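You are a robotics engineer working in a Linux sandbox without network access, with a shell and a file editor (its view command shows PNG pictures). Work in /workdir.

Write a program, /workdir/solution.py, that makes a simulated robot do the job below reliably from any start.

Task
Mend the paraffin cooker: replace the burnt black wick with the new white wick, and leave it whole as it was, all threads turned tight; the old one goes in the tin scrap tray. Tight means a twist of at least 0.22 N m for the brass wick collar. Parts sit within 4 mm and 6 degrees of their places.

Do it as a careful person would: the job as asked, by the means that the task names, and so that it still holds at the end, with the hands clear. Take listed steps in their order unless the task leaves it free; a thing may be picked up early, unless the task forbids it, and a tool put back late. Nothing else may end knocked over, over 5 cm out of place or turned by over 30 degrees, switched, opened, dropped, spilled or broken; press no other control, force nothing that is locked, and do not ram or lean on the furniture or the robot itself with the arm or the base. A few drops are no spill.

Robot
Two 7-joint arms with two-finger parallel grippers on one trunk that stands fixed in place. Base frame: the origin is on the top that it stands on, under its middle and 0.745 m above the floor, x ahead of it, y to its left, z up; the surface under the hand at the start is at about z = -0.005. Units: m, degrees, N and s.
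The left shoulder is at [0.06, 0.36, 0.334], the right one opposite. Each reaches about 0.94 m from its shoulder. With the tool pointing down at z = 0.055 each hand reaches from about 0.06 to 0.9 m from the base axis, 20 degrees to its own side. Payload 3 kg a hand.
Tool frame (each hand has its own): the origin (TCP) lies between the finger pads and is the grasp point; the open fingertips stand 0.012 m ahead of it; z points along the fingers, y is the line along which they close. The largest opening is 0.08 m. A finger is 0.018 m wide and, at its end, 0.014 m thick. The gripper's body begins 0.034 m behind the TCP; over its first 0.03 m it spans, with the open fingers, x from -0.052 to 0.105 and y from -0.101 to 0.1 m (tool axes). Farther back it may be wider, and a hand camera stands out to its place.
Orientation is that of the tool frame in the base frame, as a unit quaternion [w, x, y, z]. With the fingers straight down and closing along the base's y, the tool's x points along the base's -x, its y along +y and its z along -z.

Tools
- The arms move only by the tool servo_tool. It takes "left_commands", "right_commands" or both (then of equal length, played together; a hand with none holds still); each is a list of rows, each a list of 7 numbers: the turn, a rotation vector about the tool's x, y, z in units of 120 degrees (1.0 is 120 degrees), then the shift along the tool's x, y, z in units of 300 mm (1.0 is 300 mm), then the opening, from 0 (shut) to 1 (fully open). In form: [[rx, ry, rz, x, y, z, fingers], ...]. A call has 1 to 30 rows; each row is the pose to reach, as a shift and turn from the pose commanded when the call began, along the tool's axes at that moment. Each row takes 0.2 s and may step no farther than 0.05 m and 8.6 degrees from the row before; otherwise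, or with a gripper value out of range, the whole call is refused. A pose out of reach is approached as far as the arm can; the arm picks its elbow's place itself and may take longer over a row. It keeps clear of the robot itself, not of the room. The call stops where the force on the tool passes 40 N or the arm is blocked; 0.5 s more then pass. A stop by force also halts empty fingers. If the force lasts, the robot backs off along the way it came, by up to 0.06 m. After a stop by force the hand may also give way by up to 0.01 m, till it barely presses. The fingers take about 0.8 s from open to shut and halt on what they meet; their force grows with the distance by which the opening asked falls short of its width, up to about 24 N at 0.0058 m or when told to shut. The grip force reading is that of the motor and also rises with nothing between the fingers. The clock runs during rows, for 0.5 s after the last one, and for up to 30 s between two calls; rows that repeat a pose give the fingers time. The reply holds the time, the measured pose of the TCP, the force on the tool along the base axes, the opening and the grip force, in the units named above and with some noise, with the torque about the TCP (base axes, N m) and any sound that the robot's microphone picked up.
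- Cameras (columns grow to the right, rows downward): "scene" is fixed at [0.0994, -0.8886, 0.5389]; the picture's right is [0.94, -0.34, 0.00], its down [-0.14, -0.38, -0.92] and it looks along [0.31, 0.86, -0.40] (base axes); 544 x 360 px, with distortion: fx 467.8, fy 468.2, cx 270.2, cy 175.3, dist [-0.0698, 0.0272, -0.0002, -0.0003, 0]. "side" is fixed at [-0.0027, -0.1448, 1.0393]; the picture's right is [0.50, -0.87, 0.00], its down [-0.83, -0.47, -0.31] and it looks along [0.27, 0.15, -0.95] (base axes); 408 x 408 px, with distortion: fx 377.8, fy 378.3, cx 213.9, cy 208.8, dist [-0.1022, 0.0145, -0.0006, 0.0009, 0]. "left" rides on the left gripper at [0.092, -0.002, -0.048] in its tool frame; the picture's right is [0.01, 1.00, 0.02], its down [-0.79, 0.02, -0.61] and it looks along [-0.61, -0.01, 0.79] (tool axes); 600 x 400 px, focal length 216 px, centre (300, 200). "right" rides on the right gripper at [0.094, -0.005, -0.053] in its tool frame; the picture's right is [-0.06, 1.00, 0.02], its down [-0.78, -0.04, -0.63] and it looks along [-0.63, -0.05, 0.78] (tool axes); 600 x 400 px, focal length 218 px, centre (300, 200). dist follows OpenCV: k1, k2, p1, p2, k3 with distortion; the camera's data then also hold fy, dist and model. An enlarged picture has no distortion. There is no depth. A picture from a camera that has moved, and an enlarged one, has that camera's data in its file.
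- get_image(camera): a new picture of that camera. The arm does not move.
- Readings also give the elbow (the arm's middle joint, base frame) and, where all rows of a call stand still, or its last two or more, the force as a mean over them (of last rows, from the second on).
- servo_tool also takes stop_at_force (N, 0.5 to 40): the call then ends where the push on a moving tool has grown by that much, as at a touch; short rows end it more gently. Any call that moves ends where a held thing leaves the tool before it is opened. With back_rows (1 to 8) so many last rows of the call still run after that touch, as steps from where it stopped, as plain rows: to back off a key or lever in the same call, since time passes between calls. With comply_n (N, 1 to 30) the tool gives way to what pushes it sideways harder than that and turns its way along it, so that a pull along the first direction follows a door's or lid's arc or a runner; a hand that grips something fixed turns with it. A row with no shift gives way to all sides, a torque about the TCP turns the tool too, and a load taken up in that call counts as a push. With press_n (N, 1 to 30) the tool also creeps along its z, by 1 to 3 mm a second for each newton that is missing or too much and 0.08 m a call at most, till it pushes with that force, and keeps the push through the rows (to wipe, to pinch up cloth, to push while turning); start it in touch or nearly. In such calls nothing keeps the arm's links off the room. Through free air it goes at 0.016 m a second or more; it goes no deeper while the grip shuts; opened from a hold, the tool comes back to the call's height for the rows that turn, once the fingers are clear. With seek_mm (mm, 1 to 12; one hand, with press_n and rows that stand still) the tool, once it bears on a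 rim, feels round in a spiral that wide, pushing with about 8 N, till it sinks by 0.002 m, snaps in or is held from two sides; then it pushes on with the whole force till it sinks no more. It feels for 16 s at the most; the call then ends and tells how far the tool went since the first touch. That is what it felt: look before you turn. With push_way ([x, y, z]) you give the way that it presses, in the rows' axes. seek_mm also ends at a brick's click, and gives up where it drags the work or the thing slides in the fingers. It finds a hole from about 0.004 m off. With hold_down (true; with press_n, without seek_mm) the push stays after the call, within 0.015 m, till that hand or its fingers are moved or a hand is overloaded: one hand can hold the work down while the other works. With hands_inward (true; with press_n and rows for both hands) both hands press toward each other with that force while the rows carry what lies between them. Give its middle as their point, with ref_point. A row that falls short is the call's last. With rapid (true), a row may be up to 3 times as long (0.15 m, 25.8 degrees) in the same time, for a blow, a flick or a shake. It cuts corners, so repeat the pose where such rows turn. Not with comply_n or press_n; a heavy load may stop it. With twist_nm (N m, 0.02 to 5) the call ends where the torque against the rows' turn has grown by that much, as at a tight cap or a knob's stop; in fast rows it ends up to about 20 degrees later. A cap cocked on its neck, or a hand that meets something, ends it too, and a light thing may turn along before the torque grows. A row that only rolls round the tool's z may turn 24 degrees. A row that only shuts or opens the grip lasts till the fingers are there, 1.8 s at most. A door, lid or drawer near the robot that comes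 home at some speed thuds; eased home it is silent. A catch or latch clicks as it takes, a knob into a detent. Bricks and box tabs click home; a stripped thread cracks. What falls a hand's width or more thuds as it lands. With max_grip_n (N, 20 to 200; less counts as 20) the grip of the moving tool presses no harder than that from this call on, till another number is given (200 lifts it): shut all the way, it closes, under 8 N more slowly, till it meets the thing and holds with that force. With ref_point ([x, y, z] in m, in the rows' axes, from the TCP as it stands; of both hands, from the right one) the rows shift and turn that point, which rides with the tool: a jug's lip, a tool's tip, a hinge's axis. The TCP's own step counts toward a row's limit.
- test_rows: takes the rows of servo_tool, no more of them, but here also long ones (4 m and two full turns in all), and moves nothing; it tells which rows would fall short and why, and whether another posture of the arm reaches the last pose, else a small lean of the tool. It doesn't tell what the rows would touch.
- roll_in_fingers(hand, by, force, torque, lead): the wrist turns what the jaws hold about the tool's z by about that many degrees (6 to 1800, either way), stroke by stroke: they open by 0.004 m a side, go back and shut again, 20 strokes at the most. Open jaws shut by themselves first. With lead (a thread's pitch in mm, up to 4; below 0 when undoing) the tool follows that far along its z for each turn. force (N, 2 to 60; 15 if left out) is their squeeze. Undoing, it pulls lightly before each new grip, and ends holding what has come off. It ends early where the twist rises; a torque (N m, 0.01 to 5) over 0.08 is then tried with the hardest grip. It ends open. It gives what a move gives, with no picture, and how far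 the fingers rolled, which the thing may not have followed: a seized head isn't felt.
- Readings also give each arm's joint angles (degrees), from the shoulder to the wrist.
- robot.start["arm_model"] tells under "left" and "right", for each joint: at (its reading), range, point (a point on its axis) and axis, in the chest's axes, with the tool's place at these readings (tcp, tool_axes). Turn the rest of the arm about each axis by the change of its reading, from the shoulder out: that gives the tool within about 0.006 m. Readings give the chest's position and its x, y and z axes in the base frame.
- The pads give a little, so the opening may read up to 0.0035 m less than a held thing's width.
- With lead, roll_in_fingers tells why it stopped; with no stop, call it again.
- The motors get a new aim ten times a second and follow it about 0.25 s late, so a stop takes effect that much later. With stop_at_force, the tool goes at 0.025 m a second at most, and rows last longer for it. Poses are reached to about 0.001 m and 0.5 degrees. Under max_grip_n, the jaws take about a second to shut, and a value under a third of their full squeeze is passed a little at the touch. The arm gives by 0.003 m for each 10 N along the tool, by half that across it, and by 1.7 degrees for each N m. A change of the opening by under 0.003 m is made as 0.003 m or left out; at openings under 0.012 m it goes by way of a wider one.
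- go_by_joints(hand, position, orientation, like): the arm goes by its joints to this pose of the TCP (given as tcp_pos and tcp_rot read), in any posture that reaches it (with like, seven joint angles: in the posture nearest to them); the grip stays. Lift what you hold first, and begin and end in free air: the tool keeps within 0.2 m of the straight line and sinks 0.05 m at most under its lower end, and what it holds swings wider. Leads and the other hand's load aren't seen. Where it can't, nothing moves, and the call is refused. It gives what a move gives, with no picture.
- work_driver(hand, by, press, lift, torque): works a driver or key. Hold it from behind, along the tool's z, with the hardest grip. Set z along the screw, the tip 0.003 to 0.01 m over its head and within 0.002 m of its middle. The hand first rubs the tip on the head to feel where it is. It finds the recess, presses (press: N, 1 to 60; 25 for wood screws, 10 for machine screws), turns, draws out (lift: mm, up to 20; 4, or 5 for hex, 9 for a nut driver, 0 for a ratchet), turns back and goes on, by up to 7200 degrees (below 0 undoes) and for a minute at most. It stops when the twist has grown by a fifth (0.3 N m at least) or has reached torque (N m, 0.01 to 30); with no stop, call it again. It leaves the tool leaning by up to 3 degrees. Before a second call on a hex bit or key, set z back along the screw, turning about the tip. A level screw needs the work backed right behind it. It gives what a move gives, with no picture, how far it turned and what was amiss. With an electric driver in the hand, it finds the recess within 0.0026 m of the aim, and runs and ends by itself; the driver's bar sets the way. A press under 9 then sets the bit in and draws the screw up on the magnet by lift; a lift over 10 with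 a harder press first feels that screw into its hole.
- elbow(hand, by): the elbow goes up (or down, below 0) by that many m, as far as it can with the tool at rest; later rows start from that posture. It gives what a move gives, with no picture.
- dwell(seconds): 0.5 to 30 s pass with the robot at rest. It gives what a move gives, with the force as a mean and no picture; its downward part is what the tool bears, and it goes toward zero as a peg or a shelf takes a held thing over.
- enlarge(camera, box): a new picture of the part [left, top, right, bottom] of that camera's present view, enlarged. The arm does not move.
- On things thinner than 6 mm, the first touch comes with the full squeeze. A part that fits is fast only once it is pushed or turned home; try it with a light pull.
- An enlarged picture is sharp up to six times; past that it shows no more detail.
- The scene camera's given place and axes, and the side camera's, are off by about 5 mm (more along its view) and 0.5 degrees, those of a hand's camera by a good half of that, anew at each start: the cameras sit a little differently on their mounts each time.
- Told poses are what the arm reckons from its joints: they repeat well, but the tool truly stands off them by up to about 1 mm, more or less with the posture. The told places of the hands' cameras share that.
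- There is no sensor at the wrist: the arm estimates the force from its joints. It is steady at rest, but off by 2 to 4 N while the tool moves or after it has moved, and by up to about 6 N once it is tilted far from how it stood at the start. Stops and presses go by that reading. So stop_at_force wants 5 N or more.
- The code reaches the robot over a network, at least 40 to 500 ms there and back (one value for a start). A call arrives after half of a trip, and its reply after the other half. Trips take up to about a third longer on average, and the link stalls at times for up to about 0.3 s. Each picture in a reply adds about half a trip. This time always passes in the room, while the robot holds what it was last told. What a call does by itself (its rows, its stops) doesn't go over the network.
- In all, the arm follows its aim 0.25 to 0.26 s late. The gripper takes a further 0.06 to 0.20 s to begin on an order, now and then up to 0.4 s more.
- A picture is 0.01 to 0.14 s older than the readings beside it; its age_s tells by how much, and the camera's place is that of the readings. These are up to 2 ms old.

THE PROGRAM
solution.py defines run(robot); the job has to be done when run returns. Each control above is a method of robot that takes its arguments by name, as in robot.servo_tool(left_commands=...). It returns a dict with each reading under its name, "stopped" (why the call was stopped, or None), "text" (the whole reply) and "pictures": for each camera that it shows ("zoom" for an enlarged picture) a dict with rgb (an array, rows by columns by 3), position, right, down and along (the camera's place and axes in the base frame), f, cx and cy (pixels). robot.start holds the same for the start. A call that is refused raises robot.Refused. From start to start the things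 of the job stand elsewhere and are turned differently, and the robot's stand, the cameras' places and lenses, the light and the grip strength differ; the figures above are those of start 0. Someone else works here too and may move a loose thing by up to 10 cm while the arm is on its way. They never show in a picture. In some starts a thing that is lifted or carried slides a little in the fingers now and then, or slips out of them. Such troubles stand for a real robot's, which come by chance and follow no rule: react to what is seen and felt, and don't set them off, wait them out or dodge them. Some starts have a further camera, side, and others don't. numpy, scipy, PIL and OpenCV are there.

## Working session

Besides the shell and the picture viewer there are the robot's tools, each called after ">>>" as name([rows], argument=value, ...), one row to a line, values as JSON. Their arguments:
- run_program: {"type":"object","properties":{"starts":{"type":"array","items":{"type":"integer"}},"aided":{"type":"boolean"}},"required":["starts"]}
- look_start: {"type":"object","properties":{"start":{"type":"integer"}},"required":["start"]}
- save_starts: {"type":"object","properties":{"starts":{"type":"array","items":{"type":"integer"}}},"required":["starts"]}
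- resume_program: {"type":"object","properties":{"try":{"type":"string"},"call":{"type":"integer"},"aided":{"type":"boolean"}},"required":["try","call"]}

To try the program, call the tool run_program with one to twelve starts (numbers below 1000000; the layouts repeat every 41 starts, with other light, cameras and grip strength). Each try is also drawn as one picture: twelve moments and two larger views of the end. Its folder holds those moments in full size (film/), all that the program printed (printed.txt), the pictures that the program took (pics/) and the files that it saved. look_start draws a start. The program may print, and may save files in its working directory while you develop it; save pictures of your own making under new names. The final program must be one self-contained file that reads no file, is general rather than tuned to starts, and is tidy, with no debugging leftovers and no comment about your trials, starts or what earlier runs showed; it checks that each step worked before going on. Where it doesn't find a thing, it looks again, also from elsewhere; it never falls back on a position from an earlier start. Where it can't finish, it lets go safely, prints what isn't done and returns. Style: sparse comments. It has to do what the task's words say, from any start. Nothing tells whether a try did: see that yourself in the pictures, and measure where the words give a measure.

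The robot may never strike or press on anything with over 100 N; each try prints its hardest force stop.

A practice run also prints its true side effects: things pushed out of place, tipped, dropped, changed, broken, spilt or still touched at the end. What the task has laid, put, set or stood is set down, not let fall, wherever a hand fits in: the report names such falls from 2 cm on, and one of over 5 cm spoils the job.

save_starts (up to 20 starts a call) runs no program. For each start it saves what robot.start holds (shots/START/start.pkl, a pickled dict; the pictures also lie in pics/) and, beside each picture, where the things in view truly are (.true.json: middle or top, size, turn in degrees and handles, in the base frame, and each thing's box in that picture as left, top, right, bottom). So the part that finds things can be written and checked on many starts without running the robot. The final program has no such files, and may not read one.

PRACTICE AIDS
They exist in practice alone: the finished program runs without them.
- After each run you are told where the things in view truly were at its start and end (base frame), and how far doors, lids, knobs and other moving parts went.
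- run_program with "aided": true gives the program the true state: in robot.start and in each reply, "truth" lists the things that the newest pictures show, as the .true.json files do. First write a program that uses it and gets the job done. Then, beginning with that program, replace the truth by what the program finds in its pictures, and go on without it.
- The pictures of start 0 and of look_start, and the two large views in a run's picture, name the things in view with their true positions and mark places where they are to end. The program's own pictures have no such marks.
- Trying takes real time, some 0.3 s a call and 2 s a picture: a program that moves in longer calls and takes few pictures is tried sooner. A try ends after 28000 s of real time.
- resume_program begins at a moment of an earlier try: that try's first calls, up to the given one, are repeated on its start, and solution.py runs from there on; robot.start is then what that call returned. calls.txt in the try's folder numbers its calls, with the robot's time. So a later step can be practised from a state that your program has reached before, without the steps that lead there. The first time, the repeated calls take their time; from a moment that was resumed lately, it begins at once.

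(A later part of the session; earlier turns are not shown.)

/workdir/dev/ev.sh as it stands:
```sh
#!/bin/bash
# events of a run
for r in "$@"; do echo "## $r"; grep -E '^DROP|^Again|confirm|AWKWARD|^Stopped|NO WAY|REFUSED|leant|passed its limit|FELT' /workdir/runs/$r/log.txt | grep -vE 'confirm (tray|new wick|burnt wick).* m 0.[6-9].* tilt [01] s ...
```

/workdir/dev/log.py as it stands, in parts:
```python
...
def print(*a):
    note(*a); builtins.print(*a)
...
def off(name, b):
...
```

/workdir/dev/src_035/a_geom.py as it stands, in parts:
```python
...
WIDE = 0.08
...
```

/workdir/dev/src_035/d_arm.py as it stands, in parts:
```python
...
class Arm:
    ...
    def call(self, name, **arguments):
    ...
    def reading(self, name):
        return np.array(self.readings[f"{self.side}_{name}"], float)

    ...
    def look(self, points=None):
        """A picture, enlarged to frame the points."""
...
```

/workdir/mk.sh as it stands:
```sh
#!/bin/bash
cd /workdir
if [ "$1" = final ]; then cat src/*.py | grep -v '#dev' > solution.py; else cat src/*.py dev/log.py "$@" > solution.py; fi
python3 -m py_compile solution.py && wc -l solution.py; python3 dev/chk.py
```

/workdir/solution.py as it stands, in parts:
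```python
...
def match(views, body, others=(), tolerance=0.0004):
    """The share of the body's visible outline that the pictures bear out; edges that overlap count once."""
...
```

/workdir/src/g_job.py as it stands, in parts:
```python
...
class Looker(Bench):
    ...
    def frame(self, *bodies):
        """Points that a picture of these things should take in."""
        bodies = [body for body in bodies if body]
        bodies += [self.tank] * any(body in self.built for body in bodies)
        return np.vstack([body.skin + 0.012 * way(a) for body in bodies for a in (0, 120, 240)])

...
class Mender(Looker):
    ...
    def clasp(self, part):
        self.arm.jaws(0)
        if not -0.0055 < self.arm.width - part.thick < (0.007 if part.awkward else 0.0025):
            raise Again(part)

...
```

```bash
cd /workdir && dev/ev.sh 038_start{177..186} 038_start15{8,9} | uniq | head -50; for r in runs/038_*; do grep -h '^orient' $r/log.txt | sed 's/err.*yaw/yaw/; s/ tilt.*//' | tr '\n' ' '; grep -h '  seated' $r/log.txt | awk '{for(i=1;i<=NF;i++) if($i ~ /^0\.[0-9]+$/){printf "%s ",$i; break}}'; echo; done; cat runs/038_*/printed.txt | head
```

```text
## 038_start177
## 038_start178
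## 038_start179
Again collar Lost [] take/creep 724
 confirm collar v68 m 0.88 [546 299 5.] tilt 0 err [0.3 0.4] z -0.3 tilt 0
## 038_start180
Again new wick Again ['new wick'] take/approach/see 795
## 038_start181
Again pot stand Lost [] lower/go 191
 confirm pot stand v23 m 0.83 [ 568 -634 62.] tilt 0 err [ 0.8 -0.6] z 1.8 yaw 0.3 tilt 0
## 038_start182
## 038_start183
## 038_start184
Again outer sleeve Again ['outer sleeve'] take/approach/see 1222
 confirm outer sleeve v97 m 0.8 [106 -77 35.] tilt 0 err [ 0.5 -1.2] z -0.2 tilt 0
## 038_start185
## 038_start186
Again casing Again ['casing'] take/approach/see 1114
 confirm casing v92 m 0.82 [526 158 26.] tilt 0 err [-0.2 -1.3] z -1.5 yaw -0.4 tilt 0
## 038_start158
Again new wick Lost [] take/creep 809
## 038_start159
Again outer sleeve Lost [] take/creep 336
 confirm outer sleeve v35 m 0.59 [223 -93 99.] tilt 2 err [-0.6 0.6] z -2.3 tilt 0
Again casing Lost [] lower/go 1195
 confirm casing v104 m 0.9 [441 360 25.] tilt 0 err [-0.1 -0.2] z 0.4 yaw -0.2 tilt 0
orient 0.54 -0.65 -0.61 yaw -99 rel 0 cz [0.042, 0.061] orient 0.76 -0.44 -0.4 yaw -99 rel 0 cz [0.042, 0.061] 0.82 0.82 0.78 0.8 0.92 0.78 0.85 0.8 0.74 0.71 0.61 0.76 
orient 0.38 -0.7 -0.66 yaw -91 rel 0 cz [0.044, 0.064] orient 0.62 -0.44 -0.4 yaw -91 rel 0 cz [0.044, 0.064] 0.79 0.81 0.67 0.84 0.94 0.82 0.86 0.81 0.73 0.69 0.57 0.81 
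orient 0.62 -0.55 -0.47 yaw -84 rel 0 cz [0.052, 0.073] orient 0.72 -0.88 -0.8 yaw -84 rel 0 cz [0.052, 0.073] 0.85 0.81 0.73 0.87 0.93 0.83 0.88 0.8 0.76 0.72 0.62 0.78 
orient 0.59 -0.61 -0.81 yaw -95 rel 0 cz [0.056, 0.078] orient 0.76 -0.47 -0.66 yaw -95 rel 0 cz [0.056, 0.078] 0.81 0.81 0.71 0.83 0.94 0.74 0.8 0.81 0.79 0.76 0.64 0.81 
orient 0.58 -0.33 -0.15 yaw -131 rel 0 cz [0.047, 0.066] orient 0.79 -0.33 -0.15 yaw -131 rel 0 cz [0.047, 0.066] 0.85 0.81 0.76 0.76 0.93 0.79 0.88 0.8 0.74 0.7 0.68 0.79 
orient 0.61 -0.36 -0.48 yaw -123 rel 0 cz [0.048, 0.07] orient 0.8 -0.36 -0.48 yaw -123 rel 0 cz [0.048, 0.07] 0.9 0.83 0.73 0.83 0.93 0.7 0.87 0.8 0.78 0.77 0.68 0.79 
orient 0.49 -0.67 -0.85 yaw -70 rel 0 cz [0.047, 0.067] orient 0.83 -0.3 -0.48 yaw -70 rel 0 cz [0.047, 0.067] 0.83 0.84 0.74 0.84 0.92 0.73 0.88 0.79 0.78 0.74 0.67 0.81 
orient 0.6 -0.57 -0.28 yaw -99 rel 0 cz [0.05, 0.07] orient 0.76 0.0 0.29 yaw -99 rel 0 cz [0.05, 0.07] 0.84 0.76 0.68 0.83 0.93 0.84 0.82 0.85 0.75 0.74 0.63 0.73 
orient 0.48 -0.89 -0.6 yaw -88 rel 0 cz [0.041, 0.061] orient 0.74 -1.21 -0.92 yaw -88 rel 0 cz [0.041, 0.061] 0.85 0.8 0.68 0.85 0.94 0.7 0.85 0.75 0.74 0.7 0.66 0.79 
orient 0.55 -0.33 -0.32 yaw -113 rel 0 cz [0.051, 0.071] orient 0.78 -0.48 -0.47 yaw -113 rel 0 cz [0.051, 0.071] 0.84 0.82 0.8 0.87 0.94 0.76 0.86 0.86 0.75 0.73 0.61 0.82 
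orient 0.54 0.36 0.02 yaw -10 rel 0 cz [0.042, 0.062] orient 0.84 0.36 0.02 yaw -10 rel 0 cz [0.042, 0.062] 0.84 0.82 0.7 0.85 0.93 0.83 0.86 0.73 0.78 0.74 0.62 0.82 
orient 0.5 -0.51 -0.36 yaw -70 rel 0 cz [0.047, 0.066] orient 0.68 -0.51 -0.35 yaw -70 rel 0 cz [0.047, 0.066] 0.79 0.81 0.75 0.83 0.93 0.77 0.87 0.81 0.73 0.7 0.66 0.83 
```

```bash
cd /workdir && for r in runs/038_* runs/036_*; do echo -n "${r##*start} "; sed -n '/== collar tank/,/== inner sleeve tank/p' $r/log.txt | grep -E '^stroke|cap z|see v.* tank|twist_nm' | awk '/twist_nm/{printf "TW "} /^stroke/{s=sprintf("%d/%d",$2,$3)} /see v/{r=$0; sub(/.*tankyaw/,"",r); sub(/ cz.*/,"",r); sub(/ rel /,",",r)} /cap z/{a[n++]=sprintf("[%s:%s]",s,r)} END{for(i=(n>6?n-6:0);i<n;i++) printf "%s ",a[i]; print ""}' | cut -c1-200; done
```

```text
158 [190/5: -99,-138] [160/5: -99,62] [56/5: -99,6] [56/5: -121,-22] [-30/-8: -95,-21] [12/12: -106,-22] 
159 [56/6: -91,132] [56/6: -91,76] [56/6: -91,21] [56/6: -136,13] [-52/-10: -85,14] [12/15: -95,13] 
177 [12/8: -83,23] [12/8: -83,23] [12/8: -85,23] [12/8: -86,23] [12/8: -91,21] [12/8: -96,21] 
178 [-35/-7: -87,-76] [12/9: -89,-75] [12/9: -93,-75] [12/10: -95,-75] [12/9: -96,-76] [12/9: -98,-76] 
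179 [56/5: -131,-180] [56/5: -163,161] [-39/-8: -124,161] [12/11: -127,160] [12/11: -129,159] [12/11: -134,160] 
180 [56/5: -123,60] [56/5: -132,22] [-16/-8: -121,22] [-7/-8: -118,22] [12/12: -125,22] [12/12: -130,21] 
181 [56/6: -70,-161] [56/6: -103,-175] [-40/-10: -64,-175] [12/14: -65,-175] [12/14: -70,-175] [12/14: -77,-176] 
182 [56/6: -99,-173] [56/6: -99,131] [56/6: -106,83] [-12/-11: -92,82] [12/15: -100,82] [12/15: -110,81] 
183 [56/5: -88,-62] [56/5: -101,-102] [-20/-8: -81,-102] [12/12: -81,-103] [12/11: -88,-102] [12/12: -96,-103] 
184 [56/4: -145,166] [-40/-6: -118,166] [-13/-6: -105,166] [12/9: -109,166] [12/9: -115,165] [12/9: -126,165] 
185 [56/5: -10,-117] [56/5: -23,-149] [-21/-8: -3,-148] [12/12: -5,-157] [12/12: -13,-158] [12/12: -13,-158] 
186 [56/6: -70,8] [56/6: -98,-1] [-36/-10: -62,-2] [12/14: -63,-2] [12/14: -68,-2] [12/14: -74,-2] 
146 [56/5: -85,166] [56/5: -98,133] [-21/-8: -81,133] [12/11: -82,132] [12/11: -88,131] [12/11: -95,131] 
147 [12/10: -42,-161] [12/10: -44,-161] [12/10: -44,-161] [12/10: -44,-166] [12/10: -51,-170] [12/10: -53,-170] 
148 [56/6: -132,97] [-19/-10: -113,97] [12/14: -116,96] [12/14: -119,96] [12/14: -123,96] [12/14: -135,96] 
149 [56/4: -97,155] [56/4: -101,104] [56/4: -138,103] [-48/-7: -90,102] [12/10: -100,102] [12/10: -108,102] 
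150 [12/7: -95,-48] [12/7: -95,-49] [12/7: -96,-48] [12/7: -96,-49] [12/7: -96,-49] [12/7: -97,-49] 
151 [56/4: -131,27] [56/4: -143,-5] [-19/-7: -127,-5] [12/11: -129,-6] [12/11: -133,-6] [12/11: -141,-6] 
152 [56/5: 119,-129] [56/5: 119,174] [56/5: 87,151] [177/-9: -90,151] [12/12: -91,151] [12/12: -99,150] 
153 [56/6: -96,-31] [-17/-10: -79,-32] [12/14: -83,-32] [12/14: -85,-32] [12/14: -88,-32] [12/14: -99,-32] 
154 [-13/-7: -93,66] [12/10: -94,66] [12/10: -98,66] [12/10: -103,65] [12/10: -103,65] [12/10: -106,65] 
155 [86/5: -90,51] [56/5: -90,-5] [56/5: -109,-32] [-27/-9: -86,-32] [-6/-9: -81,-32] [12/13: -91,-33] 
156 [56/4: -61,122] [56/4: -70,84] [-16/-7: -53,83] [12/10: -58,83] [12/10: -62,83] [12/10: -64,83] 
157 [56/6: -129,141] [56/6: -129,84] [56/6: -136,36] [-15/-11: -126,36] [12/15: -133,35] [12/15: -141,34] 
```

```bash
cd /workdir && for r in runs/038_* runs/036_start150 runs/036_start147; do echo -n "${r##*start} "; sed -n '/== collar tank/,/== inner sleeve tank/p' $r/log.txt | awk '/ tz /{p=t; t=$0; sub(/.* tz /,"",t); sub(/ .*/,"",t); if(w){printf "%.2f ", h-t; w=0}} /^stroke/{h=t; w=1; if($2==12) printf "*"} END{print ""}'; done; ls dev/*.py | tr '\n' ' ' | sed 's/dev\///g' | cut -c1-900
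```

```text
158 0.06 -0.05 -0.03 -0.03 -0.01 0.33 0.25 *-0.10 
159 -0.03 0.05 -0.01 -0.10 0.00 0.02 0.00 0.06 0.03 -0.03 -0.10 0.11 -0.31 -0.15 *-0.24 
177 -0.03 -0.03 -0.03 -0.04 0.03 -0.03 0.02 0.03 -0.07 0.02 0.13 0.26 -0.01 *0.31 *0.01 *0.35 *-0.04 *0.26 *0.45 *0.09 
178 0.01 -0.02 -0.05 0.02 -0.09 -0.13 0.40 -0.38 *0.46 *0.45 *0.53 *0.44 *0.37 
179 0.02 0.06 0.02 0.02 0.03 0.02 0.10 -0.02 0.02 0.11 0.26 *0.34 *0.38 *0.36 
180 0.01 0.01 0.06 0.03 0.00 -0.03 -0.04 0.03 -0.05 0.03 -0.02 0.20 -0.35 0.12 *0.46 *0.69 
181 -0.08 -0.04 0.13 -0.02 -0.05 -0.20 -0.02 0.10 0.17 0.04 0.10 0.06 0.24 0.19 *0.30 *0.33 *0.08 
182 0.09 -0.03 -0.03 0.02 0.04 -0.07 -0.05 0.09 0.12 0.35 0.02 *0.25 *0.59 
183 0.02 0.04 -0.04 -0.03 0.03 0.00 0.45 0.10 *-0.05 *0.12 *-0.01 
184 0.02 0.03 0.04 0.00 0.03 0.00 0.02 0.10 -0.03 -0.02 0.05 -0.25 0.37 0.06 0.06 *0.01 *0.42 *-0.23 
185 0.04 0.06 -0.06 0.07 0.02 0.00 0.07 0.17 0.06 *0.30 *-0.03 *0.08 
186 -0.03 -0.08 0.05 -0.02 0.12 0.62 0.21 *-0.25 *0.05 *0.48 
150 -0.01 -0.03 0.00 -0.04 -0.03 0.16 0.16 *0.29 *0.21 *0.21 *0.27 *0.12 *0.30 *0.20 *0.06 *0.39 *0.19 *-0.10 *0.13 *0.01 *0.40 
147 -0.03 -0.03 0.05 0.01 0.01 0.00 -0.03 0.01 0.15 0.01 *0.02 *0.22 *0.35 *0.15 *0.30 *0.36 *0.45 
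chk.py drop.py dv.py e.py e1.py e10.py e11.py e12.py e13.py e14.py e15.py e2.py e3.py e4.py e5.py e6.py e7.py e8.py e9.py ed.py f1.py f2.py geo.py h1.py lay.py lib0.py log.py m1.py m2.py m3.py m4.py mkres.py p1.py p2.py p3.py plan1.py probe.py q1.py q2.py q3.py q4.py q5.py q6.py res.py s1.py st.py t1.py t10.py t11.py t12.py t13.py t14.py t15.py t16.py t17.py t18.py t19.py t2.py t20.py t21.py t22.py t23.py t2b.py t3.py t4.py t5.py t6.py t7.py t8.py t9.py tip.py tp.py ts.py u1.py u2.py u3.py u4.py u5.py u6.py u7.py u8.py w1.py w2.py w3.py 
```

```bash
cd /workdir && for r in 036_start150 038_start184; do sed -n '/== collar tank/,/== inner sleeve tank/p' runs/$r/log.txt | grep -B1 'see v' | tail -2 | sed 's/  */ /g' | cut -c1-100; done; cat > dev/tq.py <<'E'

def _work(self):
    arm, collar = self.arm, self.collar
    arm.opening = collar.opening
    for push in (0, 7, 7, 7):
        self.clasp(collar)
        def hold():
            arm.call("dwell", seconds=0.6); return round(float(arm.reading("torque")[2]), 2)
        rows = lambda a, z, n: [[0, 0, a * k / n / 120, 0, 0, z * k / n / 0.3, 0] for k in range(1, n + 1)]
        out = [hold()]
        go = lambda r: arm.call("servo_tool", **{arm.side + "_commands": r})
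        if push: go(rows(0, push * arm.GIVE, 3)); out.append(hold())
        for k in range(5):
            go(rows(2, 0, 2)); out.append(hold())
        fz = arm.reading("ft_force")[2]
        go([[0, 0, 0, 0, 0, 0, collar.opening / WIDE]]); out.append(hold())
        go([[0, 0, -10 / 120, 0, 0, -push * arm.GIVE / 0.3, collar.opening / WIDE]]); arm.aim = arm.pose
        arm.look(self.frame(self.tank))
        print('push', push, round(fz - arm.reading("ft_force")[2], 1), out, off('tank', self.tank).split('tankyaw')[-1])
    return True
Mender.work = _work
Mender.leave = lambda self: True
E
```

```text
 1120.0 l n 1 [291.3 -92.5 65.7] yaw -8.0 lean 0.0 0.0 F [ 0.6 0.6 -0.9] tz -0.03 w 64.8 0 el 0.01 s
 see v85 tank m 0.74 moved [-0.8 0.3] -0.26 err [-0.7 0.8] z 0.4 yaw 0.3 tilt 0 tankyaw -97 rel -49 
 1136.6 l n 1 [ 323.7 -187.1 69.6] yaw -9.3 lean 0.2 -0.0 F [0.1 0.3 0. ] tz -0.05 w 65.8 0 el 0.01 
 see v87 tank m 0.69 moved [0.2 0.4] -0.2 err [ 0.6 -0.9] z -0.3 yaw 10.8 tilt 0 tankyaw -126 rel 16
```

```bash
cd /workdir && grep -A1 ' 1120.0 s' runs/036_start150/calls.txt; grep -A1 ' 1136.6 s' runs/038_start184/calls.txt; cd dev; python3 mkres.py 036_start150 85 '[]'; cd ..; ./mk.sh dev/res.py dev/tq.py
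```

```text
597 1120.0 s servo_tool
598 1120.1 s get_image
595 1136.6 s servo_tool
596 1136.7 s get_image
2103 solution.py
```

>>> resume_program(try="036_start150", call=598, aided=true)

```text
start 150: the program ran to its end; ended at 1628 s after 391 calls; force stops 0; side effects: none; picture: runs/039_start150/film.png
truly, at the start (base frame, m): green paraffin cooker tank middle [0.295, -0.097, 0.04], turned -98.0 degrees; new white wick middle [0.286, 0.055, 0.011], turned 23.0 degrees; flanged outer sleeve middle [0.295, -0.097, 0.101], turned -98.0 degrees; orange burner casing middle [0.295, -0.097, 0.102], turned -98.0 degrees; flame spreader middle [0.295, -0.097, 0.142], turned -98.0 degrees; black pot stand middle [0.295, -0.097, 0.109], turned -98.0 degrees; brass wick collar middle [0.295, -0.097, 0.057], turned -98.0 degrees; tin scrap tray top [0.33, 0.2, 0.0], turned 72.0 degrees; paraffin cooker leaflet middle [0.598, 0.035, 0.127], turned -70.0 degrees; tin scrap tray middle [0.33, 0.2, 0.008], turned 72.0 degrees
truly, at the end (base frame, m): green paraffin cooker tank middle [0.292, -0.092, 0.04], turned -97.0 degrees; new white wick middle [0.292, -0.092, 0.067], turned 15.0 degrees; narrow inner sleeve middle [0.444, -0.35, 0.028], turned -150.0 degrees; flanged outer sleeve middle [0.495, -0.151, 0.031], turned -19.0 degrees; orange burner casing middle [0.295, 0.4, 0.029], turned 15.0 degrees; flame spreader middle [0.569, -0.474, 0.008], turned -166.0 degrees; black pot stand middle [0.32, -0.549, 0.061], turned -165.0 degrees; brass wick collar middle [0.292, -0.092, 0.057], turned -147.0 degrees; burnt black wick middle [0.333, 0.202, 0.015], turned -108.0 degrees; tin scrap tray top [0.33, 0.2, 0.0], turned 72.0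 degrees
push 0 0.0 [0.06, 0.25, 0.13, 0.08, 0.05, -0.16, -0.17]  -97 rel -49 cz [0.047, 0.066]
Stopped: too many steps went wrong.
```

```bash
cd /workdir && cat runs/039_start150/printed.txt; cd dev; python3 mkres.py 038_start184 87 '[]'; cd ..; ./mk.sh dev/res.py dev/tq.py
```

```text
push 0 0.0 [0.06, 0.25, 0.13, 0.08, 0.05, -0.16, -0.17]  -97 rel -49 cz [0.047, 0.066]
Stopped: too many steps went wrong.
2103 solution.py
```

```bash
cd /workdir && head -8 runs/039_start150/log.txt | cut -c1-250; sed -n '/== collar tank/,/== inner sleeve tank/p' runs/036_start150/log.txt | grep -E '^stroke|cap z|see v.* tank|twist_nm' | awk '/twist_nm/{printf "TW "} /^stroke/{s=sprintf("%d/%d",$2,$3)} /see v/{r=$0; sub(/.*tankyaw/,"",r); sub(/ cz.*/,"",r); sub(/ rel /,",",r)} /cap z/{printf "[%s:%s] ",s,r}'
```

```text
    1122.1 l n 1 [291.7 -92.3  65.7] yaw -7.9 lean -0.0 0.0 F [ 0.2  1.2 -0.9] tz -0.07 w 53.6 22 el 0.01 sl 0.05 
push 0 0.0 [0.06, 0.25, 0.13, 0.08, 0.05, -0.16, -0.17]  -97 rel -49 cz [0.047, 0.066]
    1139.5 l n 1 [292.3 -92.3  66.1] yaw -8.0 lean 0.0 0.1 F [0.3 0.2 0.1] tz 0.04 w 53.6 22 el 0.01 sl 0.05 
REFUSED row 1 steps farther than a row can; nothing moved
Again pot stand Again [] <lambda>/call 1157
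    1157.8 l n 1 [292.2 -92.6  64. ] yaw -18.1 lean 0.2 -0.0 F [1.1 1.1 0.5] tz 0.03 w 70.3 0 el 0.02 sl 0.05 
    1159.6 l n 6 [292.1 -92.4 113.5] yaw -18.1 lean 0.2 -0.0 F [ 0.2 -0.5 -1.5] tz 0.00 w 70.3 0 el 0.01 sl 0.06 
    1160.6 l n 1 [292.1 -92.5 113.4] yaw -18.1 lean 0.2 -0.0 F [ 0.2 -0.2 -1.6] tz 0.00 w 80.1 0 el 0.01 sl 0.06 
[190/3: -100,151] [190/3: -100,-39] [190/3: -100,130] [90/3: -100,40] [56/3: -100,-16] [56/3: -109,-48] [-18/-5: -92,-47] [12/7: -92,-48] [12/7: -92,-48] [12/7: -92,-48] [12/7: -93,-48] [12/7: -93,-48] [12/7: -94,-48] [12/7: -94,-48] [12/7: -94,-49] [12/7: -95,-48] [12/7: -95,-49] [12/7: -96,-48] [12/7: -96,-49] [12/7: -96,-49] [12/7: -97,-49] 
```

```bash
cd /workdir && cat > dev/tq.py <<'E'

def _work(self):
    arm, collar = self.arm, self.collar
    arm.opening = collar.opening
    def hold():
        arm.call("dwell", seconds=0.5); return round(float(arm.reading("torque")[2]), 2)
    rows = lambda a, z, n, o=0: [[0, 0, a * k / n / 120, 0, 0, z * k / n / 0.3, o] for k in range(1, n + 1)]
    go = lambda r: arm.call("servo_tool", **{arm.side + "_commands": r})
    for push, sgn in ((7, 1), (0, 1), (0, -1), (4, -1), (8, -1)):
        self.clasp(collar)
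        out = [hold()]
        if push: go(rows(0, push * arm.GIVE, 3)); out.append(hold())
        f0 = arm.reading("ft_force")[2]
        for k in range(12):
            go(rows(2 * sgn, 0, 1)); out.append(hold())
        fz = arm.reading("ft_force")[2]
        go(rows(0, 0, 1, collar.opening / WIDE)); out.append(hold()); f1 = arm.reading("ft_force")[2]
        go(rows(-24 * sgn, -push * arm.GIVE, 4, collar.opening / WIDE)); arm.aim = arm.pose
        arm.look(self.frame(self.tank))
        print('push', push, sgn, round(f0 - f1, 1), round(fz - f1, 1), out, off('tank', self.tank).split('tankyaw')[-1])
    out = []
    for k in range(6):
        go(rows(2, 0, 1, collar.opening / WIDE)); out.append(hold())
    print('free', out)
    return True
Mender.work = _work
Mender.leave = lambda self: True
E
cd dev; python3 mkres.py 036_start150 85 '[]'; cd ..; ./mk.sh dev/res.py dev/tq.py
```

```text
2108 solution.py
```

>>> resume_program(try="036_start150", call=598, aided=true)

```text
start 150: the program ran to its end; ended at 1291 s after 170 calls; force stops 0; side effects: the hand isn't clear of wick collar; picture: runs/040_start150/film.png
truly, at the start (base frame, m): green paraffin cooker tank middle [0.295, -0.097, 0.04], turned -98.0 degrees; new white wick middle [0.286, 0.055, 0.011], turned 23.0 degrees; flanged outer sleeve middle [0.295, -0.097, 0.101], turned -98.0 degrees; orange burner casing middle [0.295, -0.097, 0.102], turned -98.0 degrees; flame spreader middle [0.295, -0.097, 0.142], turned -98.0 degrees; black pot stand middle [0.295, -0.097, 0.109], turned -98.0 degrees; brass wick collar middle [0.295, -0.097, 0.057], turned -98.0 degrees; tin scrap tray top [0.33, 0.2, 0.0], turned 72.0 degrees; paraffin cooker leaflet middle [0.598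, 0.035, 0.127], turned -70.0 degrees; tin scrap tray middle [0.33, 0.2, 0.008], turned 72.0 degrees
truly, at the end (base frame, m): green paraffin cooker tank middle [0.294, -0.092, 0.04], turned -85.0 degrees; new white wick middle [0.294, -0.091, 0.067], turned 28.0 degrees; narrow inner sleeve middle [0.444, -0.35, 0.028], turned -150.0 degrees; flanged outer sleeve middle [0.495, -0.151, 0.031], turned -19.0 degrees; flame spreader middle [0.569, -0.474, 0.008], turned -166.0 degrees; black pot stand middle [0.32, -0.549, 0.061], turned -165.0 degrees; brass wick collar middle [0.294, -0.092, 0.057], turned -132.0 degrees; burnt black wick middle [0.333, 0.202, 0.015], turned -108.0 degrees; tin scrap tray top [0.33, 0.2, 0.0], turned 72.0 degrees; tin scrap tray middle [0.33, 0.2, 0.008], turned 72.0 degrees; paraffin cooker leaflet middle [0.598, 0.035, 0.127], turned -70.0 degrees
push 7 1 5.6 0.4 [-0.06, -0.04, 0.23, 0.21, 0.29, 0.34, 0.18, 0.08, 0.01, 0.33, 0.2, 0.35, 0.37, 0.46, 0.1]  -101 rel -50 cz [0.047, 0.066]
push 0 1 0.4 0.4 [0.12, 0.42, 0.24, 0.15, 0.23, 0.11, 0.11, -0.05, 0.02, 0.14, 0.07, -0.16, 0.1, -0.03]  -105 rel -50 cz [0.047, 0.066]
push 0 -1 0.1 4.1 [-0.18, -0.12, 0.02, 0.13, -0.14, -0.11, 0.0, 0.02, 0.03, 0.27, -0.02, -0.39, -0.37, 0.05]  -93 rel -50 cz [0.047, 0.066]
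push 4 -1 2.5 1.1 [0.11, 0.07, -0.07, 0.01, -0.1, -0.16, 0.06, -0.26, -0.32, -0.2, -0.28, -0.31, -0.38, -0.13, 0.07]  -87 rel -49 cz [0.047, 0.066]
push 8 -1 5.9 -0.1 [-0.1, -0.1, -0.35, -0.22, -0.25, -0.15, -0.35, -0.22, -0.15, 0.1, -0.06, -0.19, -0.24, -0.33, 0.01]  -85 rel -47 cz [0.047, 0.066]
free [-0.02, -0.01, -0.06, -0.12, -0.07, -0.16]
```

```bash
cd /workdir && cat runs/040_start150/printed.txt
```

```text
push 7 1 5.6 0.4 [-0.06, -0.04, 0.23, 0.21, 0.29, 0.34, 0.18, 0.08, 0.01, 0.33, 0.2, 0.35, 0.37, 0.46, 0.1]  -101 rel -50 cz [0.047, 0.066]
push 0 1 0.4 0.4 [0.12, 0.42, 0.24, 0.15, 0.23, 0.11, 0.11, -0.05, 0.02, 0.14, 0.07, -0.16, 0.1, -0.03]  -105 rel -50 cz [0.047, 0.066]
push 0 -1 0.1 4.1 [-0.18, -0.12, 0.02, 0.13, -0.14, -0.11, 0.0, 0.02, 0.03, 0.27, -0.02, -0.39, -0.37, 0.05]  -93 rel -50 cz [0.047, 0.066]
push 4 -1 2.5 1.1 [0.11, 0.07, -0.07, 0.01, -0.1, -0.16, 0.06, -0.26, -0.32, -0.2, -0.28, -0.31, -0.38, -0.13, 0.07]  -87 rel -49 cz [0.047, 0.066]
push 8 -1 5.9 -0.1 [-0.1, -0.1, -0.35, -0.22, -0.25, -0.15, -0.35, -0.22, -0.15, 0.1, -0.06, -0.19, -0.24, -0.33, 0.01]  -85 rel -47 cz [0.047, 0.066]
free [-0.02, -0.01, -0.06, -0.12, -0.07, -0.16]
```

```bash
cd /workdir && ./mk.sh final && python3 dev/chk.py -v; grep -n '#' solution.py | cut -c1-150; ./mk.sh; cat > dev/judge.py <<'E'
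# judge runs from their reports
import sys,re,glob,os
for d in sys.argv[1:]:
    print(d,[f for f in os.listdir(d) if not re.match(r'[osv]\d+\.',f)])
E
python3 dev/judge.py runs/038_start158
```

```text
1970 solution.py
long []
21:SURE = 0.42  # the share of an outline that must show for a thing to count as seen
22:OVERHANG = (0.2, 0.0, 0.1)  # how far an arm may pass the table's right, far and left edges
37:# ---------------------------------------------------------------- geometry
141:# ---------------------------------------------------------------- models
396:SURER = {TRAY: 0.65, CASING: 0.6, COLLAR: 0.53, WICK: 0.5, OUTER: 0.5, SPREADER: 0.48}  # in a search, for plain shapes
411:        self.rests = tilts[1:-1][~rising[:-1] & rising[1:]]  # the tilts at which it lies still
412:        self.brinks = tilts[1:-1][rising[:-1] & ~rising[1:]]  # and at which it topples
506:# ---------------------------------------------------------------- vision
729:# ---------------------------------------------------------------- arms
746:    GIVE = 0.0003  # metres a newton, along the tool
931:# ---------------------------------------------------------------- finding things
1100:# ---------------------------------------------------------------- planning
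1113:        self.ghosts = []  # where lost parts are likely to be
1264:            totals += norm(tops) - dot(tops, outward)  # a lying part is easiest to right with its top outward
1410:# ---------------------------------------------------------------- the job
2065 solution.py
runs/038_start158 ['log.txt', 'film', 'calls.txt', 'solution.py', 'printed.txt', 'pics', 'film.png']
```

>>> run_program(starts=[160,161,162,164,165,166,167,168,169,170,171,172], aided=true)

```text
start 160: the program ran to its end; ended at 1327 s after 684 calls; force stops 0; side effects: none; picture: runs/041_start160/film.png
truly, at the start (base frame, m): green paraffin cooker tank middle [0.308, -0.205, 0.036], turned -69.0 degrees; new white wick middle [0.296, 0.029, 0.006], turned -18.0 degrees; flanged outer sleeve middle [0.308, -0.205, 0.1], turned -69.0 degrees; orange burner casing middle [0.308, -0.205, 0.101], turned -69.0 degrees; flame spreader middle [0.308, -0.205, 0.143], turned -69.0 degrees; black pot stand middle [0.308, -0.205, 0.108], turned -69.0 degrees; brass wick collar middle [0.308, -0.205, 0.054], turned -69.0 degrees; paraffin cooker leaflet middle [0.59, -0.19, 0.115], turned -95.0 degrees; tin scrap tray middle [0.362, 0.17, 0.002], turned 161.0 degrees
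truly, at the end (base frame, m): green paraffin cooker tank middle [0.308, -0.202, 0.036], turned -77.0 degrees; flanged outer sleeve middle [0.308, -0.202, 0.1], turned -77.0 degrees; orange burner casing middle [0.308, -0.202, 0.101], turned -77.0 degrees; flame spreader middle [0.307, -0.203, 0.143], turned -78.0 degrees; black pot stand middle [0.308, -0.202, 0.108], turned -77.0 degrees; brass wick collar middle [0.308, -0.202, 0.054], turned -63.0 degrees; burnt black wick middle [0.368, 0.169, 0.01], turned -34.0 degrees; tin scrap tray top [0.362, 0.17, -0.006], turned 161.0 degrees

start 161: the program ran to its end; ended at 1394 s after 700 calls; force stops 0; side effects: none; picture: runs/041_start161/film.png
truly, at the start (base frame, m): green paraffin cooker tank middle [0.241, -0.183, 0.039], turned -103.0 degrees; new white wick middle [0.303, 0.072, 0.008], turned 148.0 degrees; flanged outer sleeve middle [0.241, -0.183, 0.105], turned -103.0 degrees; orange burner casing middle [0.241, -0.183, 0.106], turned -103.0 degrees; flame spreader middle [0.241, -0.183, 0.149], turned -103.0 degrees; black pot stand middle [0.241, -0.183, 0.114], turned -103.0 degrees; brass wick collar middle [0.241, -0.183, 0.057], turned -103.0 degrees; paraffin cooker leaflet middle [0.569, -0.13, 0.135], turned -77.0 degrees
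truly, at the end (base frame, m): green paraffin cooker tank middle [0.236, -0.18, 0.039], turned -105.0 degrees; new white wick middle [0.237, -0.18, 0.068], turned 138.0 degrees; narrow inner sleeve middle [0.236, -0.18, 0.11], turned -106.0 degrees; flanged outer sleeve middle [0.236, -0.179, 0.105], turned -105.0 degrees; orange burner casing middle [0.237, -0.18, 0.106], turned -105.0 degrees; flame spreader middle [0.236, -0.181, 0.149], turned -105.0 degrees; black pot stand middle [0.237, -0.18, 0.114], turned -105.0 degrees; brass wick collar middle [0.236, -0.18, 0.057], turned -106.0 degrees; burnt black wick middle [0.312, 0.255, 0.012], turned -102.0 degrees; tin scrap tray top [0.313, 0.253, -0.004], turned -72.0 degrees

start 162: the program ran to its end; ended at 1635 s after 751 calls; force stops 0; side effects: none; picture: runs/041_start162/film.png
truly, at the start (base frame, m): green paraffin cooker tank middle [0.25, -0.182, 0.038], turned -148.0 degrees; new white wick middle [0.199, 0.113, 0.008], turned -99.0 degrees; flanged outer sleeve middle [0.25, -0.182, 0.102], turned -148.0 degrees; orange burner casing middle [0.25, -0.182, 0.103], turned -148.0 degrees; flame spreader middle [0.25, -0.182, 0.145], turned -148.0 degrees; black pot stand middle [0.25, -0.182, 0.11], turned -148.0 degrees; brass wick collar middle [0.25, -0.182, 0.056], turned -148.0 degrees; tin scrap tray top [0.277, 0.241, -0.004], turned -75.0 degrees; paraffin cooker leaflet middle [0.601, 0.003, 0.13], turned -85.0 degrees
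truly, at the end (base frame, m): green paraffin cooker tank middle [0.245, -0.181, 0.038], turned -160.0 degrees; new white wick middle [0.244, -0.181, 0.066], turned -123.0 degrees; narrow inner sleeve middle [0.244, -0.181, 0.107], turned -160.0 degrees; flanged outer sleeve middle [0.245, -0.18, 0.102], turned -168.0 degrees; orange burner casing middle [0.244, -0.181, 0.103], turned -159.0 degrees; flame spreader middle [0.244, -0.18, 0.145], turned -160.0 degrees; black pot stand middle [0.244, -0.181, 0.11], turned -159.0 degrees; brass wick collar middle [0.245, -0.181, 0.056], turned -6.0 degrees; burnt black wick middle [0.279, 0.243, 0.012], turned -150.0 degrees; tin scrap tray top [0.277, 0.241, -0.004], turned -75.0 degrees

start 164: the program ran to its end; ended at 1463 s after 702 calls; force stops 0; side effects: none; picture: runs/041_start164/film.png
truly, at the start (base frame, m): green paraffin cooker tank middle [0.291, -0.125, 0.038], turned -78.0 degrees; new white wick middle [0.286, 0.036, 0.009], turned -73.0 degrees; flanged outer sleeve middle [0.291, -0.125, 0.099], turned -78.0 degrees; orange burner casing middle [0.291, -0.125, 0.1], turned -78.0 degrees; flame spreader middle [0.291, -0.125, 0.141], turned -78.0 degrees; black pot stand middle [0.291, -0.125, 0.108], turned -78.0 degrees; brass wick collar middle [0.291, -0.125, 0.055], turned -78.0 degrees; tin scrap tray top [0.171, 0.137, -0.002], turned -115.0 degrees; paraffin cooker leaflet middle [0.546, -0.186, 0.13], turned -100.0 degrees
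truly, at the end (base frame, m): green paraffin cooker tank middle [0.294, -0.126, 0.038], turned -83.0 degrees; new white wick middle [0.295, -0.126, 0.065], turned -81.0 degrees; flanged outer sleeve middle [0.294, -0.125, 0.099], turned -83.0 degrees; orange burner casing middle [0.294, -0.125, 0.1], turned -83.0 degrees; flame spreader middle [0.293, -0.126, 0.141], turned -83.0 degrees; black pot stand middle [0.294, -0.126, 0.108], turned -83.0 degrees; brass wick collar middle [0.294, -0.126, 0.055], turned -27.0 degrees; burnt black wick middle [0.171, 0.137, 0.013], turned -11.0 degrees; tin scrap tray top [0.171, 0.137, -0.002], turned -115.0 degrees

start 165: the program ran to its end; ended at 1363 s after 686 calls; force stops 0; side effects: none; picture: runs/041_start165/film.png
truly, at the start (base frame, m): green paraffin cooker tank middle [0.259, -0.116, 0.047], turned -108.0 degrees; new white wick middle [0.313, 0.091, 0.016], turned 103.0 degrees; flanged outer sleeve middle [0.259, -0.116, 0.113], turned -108.0 degrees; orange burner casing middle [0.259, -0.116, 0.114], turned -108.0 degrees; flame spreader middle [0.259, -0.116, 0.158], turned -108.0 degrees; black pot stand middle [0.259, -0.116, 0.122], turned -108.0 degrees; brass wick collar middle [0.259, -0.116, 0.065], turned -108.0 degrees; tin scrap tray top [0.397, 0.199, 0.003], turned -105.0 degrees; paraffin cooker leaflet middle [0.595, -0.017, 0.125], turned -92.0 degrees; tin scrap tray middle [0.397, 0.199, 0.011], turned -105.0 degrees
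truly, at the end (base frame, m): green paraffin cooker tank middle [0.255, -0.118, 0.047], turned -120.0 degrees; new white wick middle [0.255, -0.118, 0.076], turned 71.0 degrees; narrow inner sleeve middle [0.255, -0.119, 0.118], turned -120.0 degrees; flanged outer sleeve middle [0.255, -0.118, 0.113], turned -120.0 degrees; orange burner casing middle [0.254, -0.118, 0.114], turned -121.0 degrees; flame spreader middle [0.254, -0.119, 0.158], turned -120.0 degrees; black pot stand middle [0.254, -0.119, 0.122], turned -121.0 degrees; brass wick collar middle [0.255, -0.118, 0.065], turned 127.0 degrees; burnt black wick middle [0.397, 0.199, 0.019], turned -91.0 degrees; tin scrap tray top [0.397, 0.199, 0.003], turned -105.0 degrees

start 166: the program ran to its end; ended at 1631 s after 860 calls; force stops 0; side effects: none; picture: runs/041_start166/film.png
truly, at the start (base frame, m): green paraffin cooker tank middle [0.306, -0.185, 0.041], turned -109.0 degrees; new white wick middle [0.137, 0.073, 0.01], turned 161.0 degrees; flanged outer sleeve middle [0.306, -0.185, 0.105], turned -109.0 degrees; orange burner casing middle [0.306, -0.185, 0.106], turned -109.0 degrees; flame spreader middle [0.306, -0.185, 0.149], turned -109.0 degrees; black pot stand middle [0.306, -0.185, 0.114], turned -109.0 degrees; brass wick collar middle [0.306, -0.185, 0.058], turned -109.0 degrees; tin scrap tray top [0.268, 0.127, -0.002], turned 148.0 degrees; paraffin cooker leaflet middle [0.583, -0.155, 0.122], turned -93.0 degrees
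truly, at the end (base frame, m): green paraffin cooker tank middle [0.306, -0.185, 0.041], turned -118.0 degrees; new white wick middle [0.306, -0.184, 0.069], turned 119.0 degrees; narrow inner sleeve middle [0.306, -0.184, 0.111], turned -119.0 degrees; flanged outer sleeve middle [0.306, -0.184, 0.105], turned -119.0 degrees; orange burner casing middle [0.307, -0.184, 0.106], turned -119.0 degrees; flame spreader middle [0.306, -0.185, 0.149], turned -119.0 degrees; black pot stand middle [0.306, -0.185, 0.114], turned -118.0 degrees; brass wick collar middle [0.306, -0.185, 0.058], turned 129.0 degrees; burnt black wick middle [0.268, 0.127, 0.014], turned -62.0 degrees; tin scrap tray top [0.268, 0.127, -0.002], turned 148.0 degrees

start 167: the program ran to its end; ended at 1402 s after 700 calls; force stops 0; side effects: none; picture: runs/041_start167/film.png
truly, at the start (base frame, m): green paraffin cooker tank middle [0.29, -0.195, 0.035], turned -68.0 degrees; new white wick middle [0.262, 0.042, 0.006], turned 79.0 degrees; flanged outer sleeve middle [0.29, -0.195, 0.097], turned -68.0 degrees; orange burner casing middle [0.29, -0.195, 0.098], turned -68.0 degrees; flame spreader middle [0.29, -0.195, 0.139], turned -68.0 degrees; black pot stand middle [0.29, -0.195, 0.105], turned -68.0 degrees; brass wick collar middle [0.29, -0.195, 0.052], turned -68.0 degrees; tin scrap tray top [0.225, 0.203, -0.006], turned -48.0 degrees; paraffin cooker leaflet middle [0.574, -0.036, 0.125], turned -85.0 degrees
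truly, at the end (base frame, m): green paraffin cooker tank middle [0.287, -0.19, 0.035], turned -75.0 degrees; new white wick middle [0.287, -0.19, 0.062], turned 50.0 degrees; flanged outer sleeve middle [0.287, -0.19, 0.097], turned -76.0 degrees; orange burner casing middle [0.287, -0.191, 0.098], turned -76.0 degrees; flame spreader middle [0.287, -0.191, 0.139], turned -74.0 degrees; black pot stand middle [0.287, -0.19, 0.105], turned -76.0 degrees; brass wick collar middle [0.287, -0.19, 0.052], turned -125.0 degrees; burnt black wick middle [0.212, 0.214, 0.009], turned -47.0 degrees; tin scrap tray top [0.225, 0.203, -0.006], turned -48.0 degrees

start 168: the program ran to its end; ended at 1455 s after 615 calls; force stops 0; side effects: none; picture: runs/041_start168/film.png
truly, at the start (base frame, m): green paraffin cooker tank middle [0.258, -0.122, 0.042], turned -120.0 degrees; new white wick middle [0.301, 0.199, 0.012], turned -23.0 degrees; flanged outer sleeve middle [0.258, -0.122, 0.104], turned -120.0 degrees; orange burner casing middle [0.258, -0.122, 0.105], turned -120.0 degrees; flame spreader middle [0.258, -0.122, 0.147], turned -120.0 degrees; black pot stand middle [0.258, -0.122, 0.113], turned -120.0 degrees; brass wick collar middle [0.258, -0.122, 0.059], turned -120.0 degrees; paraffin cooker leaflet middle [0.609, -0.1, 0.14], turned -70.0 degrees
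truly, at the end (base frame, m): green paraffin cooker tank middle [0.258, -0.119, 0.042], turned -131.0 degrees; new white wick middle [0.258, -0.119, 0.069], turned -64.0 degrees; narrow inner sleeve middle [0.257, -0.119, 0.109], turned -130.0 degrees; flanged outer sleeve middle [0.257, -0.119, 0.104], turned -130.0 degrees; orange burner casing middle [0.257, -0.119, 0.105], turned -131.0 degrees; flame spreader middle [0.257, -0.12, 0.147], turned -131.0 degrees; black pot stand middle [0.257, -0.119, 0.113], turned -132.0 degrees; brass wick collar middle [0.258, -0.119, 0.059], turned 160.0 degrees; burnt black wick middle [0.322, 0.367, 0.016], turned -69.0 degrees; tin scrap tray top [0.312, 0.368, 0.001], turned -98.0 degrees

start 169: the program ran to its end; ended at 1066 s after 293 calls; force stops 0; side effects: none; picture: runs/041_start169/film.png
truly, at the start (base frame, m): green paraffin cooker tank middle [0.267, -0.235, 0.044], turned -66.0 degrees; new white wick middle [0.173, -0.005, 0.014], turned 95.0 degrees; flanged outer sleeve middle [0.267, -0.235, 0.107], turned -66.0 degrees; orange burner casing middle [0.267, -0.235, 0.108], turned -66.0 degrees; flame spreader middle [0.267, -0.235, 0.15], turned -66.0 degrees; black pot stand middle [0.267, -0.235, 0.115], turned -66.0 degrees; brass wick collar middle [0.267, -0.235, 0.061], turned -66.0 degrees; tin scrap tray top [0.159, 0.161, 0.002], turned -93.0 degrees; paraffin cooker leaflet middle [0.6, -0.13, 0.134], turned -98.0 degrees
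truly, at the end (base frame, m): green paraffin cooker tank middle [0.267, -0.235, 0.044], turned -66.0 degrees; new white wick middle [0.173, -0.005, 0.014], turned 95.0 degrees; narrow inner sleeve middle [0.267, -0.235, 0.112], turned -66.0 degrees; flanged outer sleeve middle [0.267, -0.235, 0.107], turned -66.0 degrees; orange burner casing middle [0.561, -0.338, 0.035], turned 82.0 degrees; flame spreader middle [0.395, 0.274, 0.011], turned -30.0 degrees; black pot stand middle [0.395, -0.025, 0.065], turned -45.0 degrees; brass wick collar middle [0.267, -0.235, 0.061], turned -66.0 degrees; tin scrap tray top [0.159, 0.161, 0.002], turned -93.0 degrees
Stopped: something that the job needs is nowhere to be seen.
Not done: take off the casing; take off the outer sleeve; take off the inner sleeve; take off the collar; put the burnt wick in the tray; fit the new wick; fit the collar; tighten the collar; fit the inner sleeve; fit the outer sleeve; fit the casing; fit the flame spreader; fit the pot stand.

start 170: the program ran to its end; ended at 1502 s after 680 calls; force stops 2, the hardest at 40 N; side effects: none; picture: runs/041_start170/film.png
truly, at the start (base frame, m): green paraffin cooker tank middle [0.216, -0.08, 0.037], turned -85.0 degrees; new white wick middle [0.35, 0.149, 0.008], turned 45.0 degrees; flanged outer sleeve middle [0.216, -0.08, 0.098], turned -85.0 degrees; orange burner casing middle [0.216, -0.08, 0.099], turned -85.0 degrees; flame spreader middle [0.216, -0.08, 0.139], turned -85.0 degrees; black pot stand middle [0.216, -0.08, 0.106], turned -85.0 degrees; tin scrap tray top [0.31, 0.3, -0.003], turned -107.0 degrees; paraffin cooker leaflet middle [0.596, -0.066, 0.125], turned -85.0 degrees; tin scrap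 tray middle [0.31, 0.3, 0.005], turned -107.0 degrees
truly, at the end (base frame, m): green paraffin cooker tank middle [0.212, -0.079, 0.037], turned -90.0 degrees; new white wick middle [0.212, -0.079, 0.064], turned 14.0 degrees; narrow inner sleeve middle [0.212, -0.079, 0.103], turned -90.0 degrees; flanged outer sleeve middle [0.211, -0.079, 0.098], turned -90.0 degrees; orange burner casing middle [0.212, -0.079, 0.099], turned -90.0 degrees; flame spreader middle [0.211, -0.078, 0.139], turned -89.0 degrees; black pot stand middle [0.212, -0.078, 0.106], turned -89.0 degrees; burnt black wick middle [0.321, 0.298, 0.012], turned -47.0 degrees; tin scrap tray top [0.31, 0.3, -0.003], turned -107.0 degrees

start 171: the program ran to its end; ended at 1300 s after 629 calls; force stops 0; side effects: none; picture: runs/041_start171/film.png
truly, at the start (base frame, m): green paraffin cooker tank middle [0.218, -0.173, 0.035], turned -100.0 degrees; new white wick middle [0.151, 0.04, 0.006], turned -38.0 degrees; flanged outer sleeve middle [0.218, -0.173, 0.097], turned -100.0 degrees; orange burner casing middle [0.218, -0.173, 0.097], turned -100.0 degrees; flame spreader middle [0.218, -0.173, 0.138], turned -100.0 degrees; black pot stand middle [0.218, -0.173, 0.105], turned -100.0 degrees; brass wick collar middle [0.218, -0.173, 0.052], turned -100.0 degrees; tin scrap tray top [0.263, 0.145, -0.005], turned 88.0 degrees; paraffin cooker leaflet middle [0.49, -0.19, 0.116], turned -96.0 degrees; tin scrap tray middle [0.263, 0.145, 0.003], turned 88.0 degrees
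truly, at the end (base frame, m): green paraffin cooker tank middle [0.214, -0.171, 0.035], turned -105.0 degrees; new white wick middle [0.214, -0.171, 0.062], turned -8.0 degrees; narrow inner sleeve middle [0.214, -0.171, 0.102], turned -104.0 degrees; flanged outer sleeve middle [0.214, -0.171, 0.096], turned -104.0 degrees; orange burner casing middle [0.214, -0.171, 0.097], turned -105.0 degrees; flame spreader middle [0.213, -0.171, 0.138], turned -105.0 degrees; black pot stand middle [0.213, -0.171, 0.105], turned -103.0 degrees; brass wick collar middle [0.214, -0.171, 0.052], turned -155.0 degrees; burnt black wick middle [0.266, 0.148, 0.01], turned -137.0 degrees; tin scrap tray top [0.263, 0.145, -0.005], turned 88.0 degrees

start 172: the program ran to its end; ended at 1293 s after 694 calls; force stops 0; side effects: none; picture: runs/041_start172/film.png
truly, at the start (base frame, m): green paraffin cooker tank middle [0.229, -0.183, 0.038], turned -118.0 degrees; new white wick middle [0.257, -0.011, 0.009], turned -33.0 degrees; flanged outer sleeve middle [0.229, -0.183, 0.1], turned -118.0 degrees; orange burner casing middle [0.229, -0.183, 0.101], turned -118.0 degrees; flame spreader middle [0.229, -0.183, 0.141], turned -118.0 degrees; black pot stand middle [0.229, -0.183, 0.108], turned -118.0 degrees; brass wick collar middle [0.229, -0.183, 0.055], turned -118.0 degrees; tin scrap tray top [0.292, 0.097, -0.002], turned -114.0 degrees; paraffin cooker leaflet middle [0.6, -0.157, 0.137], turned -85.0 degrees
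truly, at the end (base frame, m): green paraffin cooker tank middle [0.229, -0.177, 0.038], turned -126.0 degrees; new white wick middle [0.229, -0.177, 0.065], turned -53.0 degrees; narrow inner sleeve middle [0.228, -0.177, 0.105], turned -127.0 degrees; flanged outer sleeve middle [0.228, -0.177, 0.1], turned -126.0 degrees; orange burner casing middle [0.229, -0.177, 0.101], turned -126.0 degrees; flame spreader middle [0.229, -0.176, 0.141], turned -128.0 degrees; black pot stand middle [0.228, -0.177, 0.108], turned -126.0 degrees; brass wick collar middle [0.229, -0.177, 0.055], turned 146.0 degrees; burnt black wick middle [0.294, 0.098, 0.013], turned -114.0 degrees; tin scrap tray top [0.292, 0.097, -0.002], turned -114.0 degrees
```

```bash
cd /workdir && dev/ev.sh 041_start{160,161,162,164,165,166,167,168,169,170,171,172} | uniq | head -60; grep -B2 'passed its limit' runs/041_start170/log.txt | sed 's/  */ /g' | cut -c1-130
```

```text
## 041_start160
## 041_start161
Again outer sleeve Again [] lower 1171
## 041_start162
Again pot stand Lost [] lower/go 1502
 confirm pot stand v114 m 0.8 [ 220 -600 60.] tilt 0 err [-0.1 -0.5] z 1.5 yaw -0.3 tilt 0
## 041_start164
## 041_start165
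## 041_start166
Again casing Lost [] take/creep 272
 confirm casing v31 m 0.9 [ 306 -185 107.] tilt 0 err [0.1 0 ] z 0.1 yaw 0.3 tilt 0
## 041_start167
Again burnt wick Again [] lower 697
Again burnt wick Again [] lower 700
## 041_start168
## 041_start169
Again casing Lost [] lower/go 300
 confirm casing v34 m 0.0 [ 450 -281 55.] tilt 94 err [-110.9 57.3] z -5.8 yaw -7.4 tilt 180
 confirm casing v43 m 0.0 [ 455 -259 36.] tilt 89 err [-106.3 78.8] z -3.7 yaw -0.1 tilt 180
 confirm casing v52 m 0.0 [ 543 -810 62.] tilt 90 err [ -18 -472.2] z -3.5 yaw 46.7 tilt 180
 confirm casing v58 m 0.0 [ 584 -898 36.] tilt 89 err [ 23.3 -560.2] z -3.9 yaw 45.1 tilt 180
 confirm casing v67 m 0.0 [ 286 -232 110.] tilt 50 err [-275 106.] z 58.0 yaw -49.9 tilt 180
 confirm casing v76 m 0.0 [ 396 -844 58.] tilt 91 err [-165.1 -506.5] z -4.2 yaw 68.6 tilt 180
Stopped: something that the job needs is nowhere to be seen.
## 041_start170
 ! head pan, tilt: [-0.7, 67.7] | stopped in row 10 (left hand): the force on the tool passed its limit at 40 N (the readings are 
 ! head pan, tilt: [-0.7, 67.7] | stopped in row 1 (left hand): the force on the tool passed its limit at 40 N (the readings are f
## 041_start171
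## 041_start172
Again collar Again ['collar'] take/approach/see 728
 confirm collar v68 m 0.82 [640 224 4.] tilt 0 err [-0.1 0 ] z 0.5 tilt 0
 ! the left forearm leant on something, up to 24 N
 ! left hand out of reach, approached as far as the arm can: row 1 | the left forearm leant on something, up to 21 N
 ! head pan, tilt: [-0.7, 67.7]
 1130.2 l n 1 [209.9 -81. 58. ] yaw -16.1 lean 0.0 0.1 F [1.1 0.9 0.9] tz -0.08 w 53.6 44 el 0.04 sl 0.03 
 ! head pan, tilt: [-0.7, 67.7] | stopped in row 10 (left hand): the force on the tool passed its limit at 40 N (the readings are 
 1132.9 l n11 [209.6 -82.5 57.7] yaw -25.0 lean -0.1 0.0 F [ 0.2 -1.1 -0.4] tz -0.11 w 53.6 44 el 0.04 sl 0.04 
 ! head pan, tilt: [-0.7, 67.7] | stopped in row 1 (left hand): the force on the tool passed its limit at 40 N (the readings are f
```

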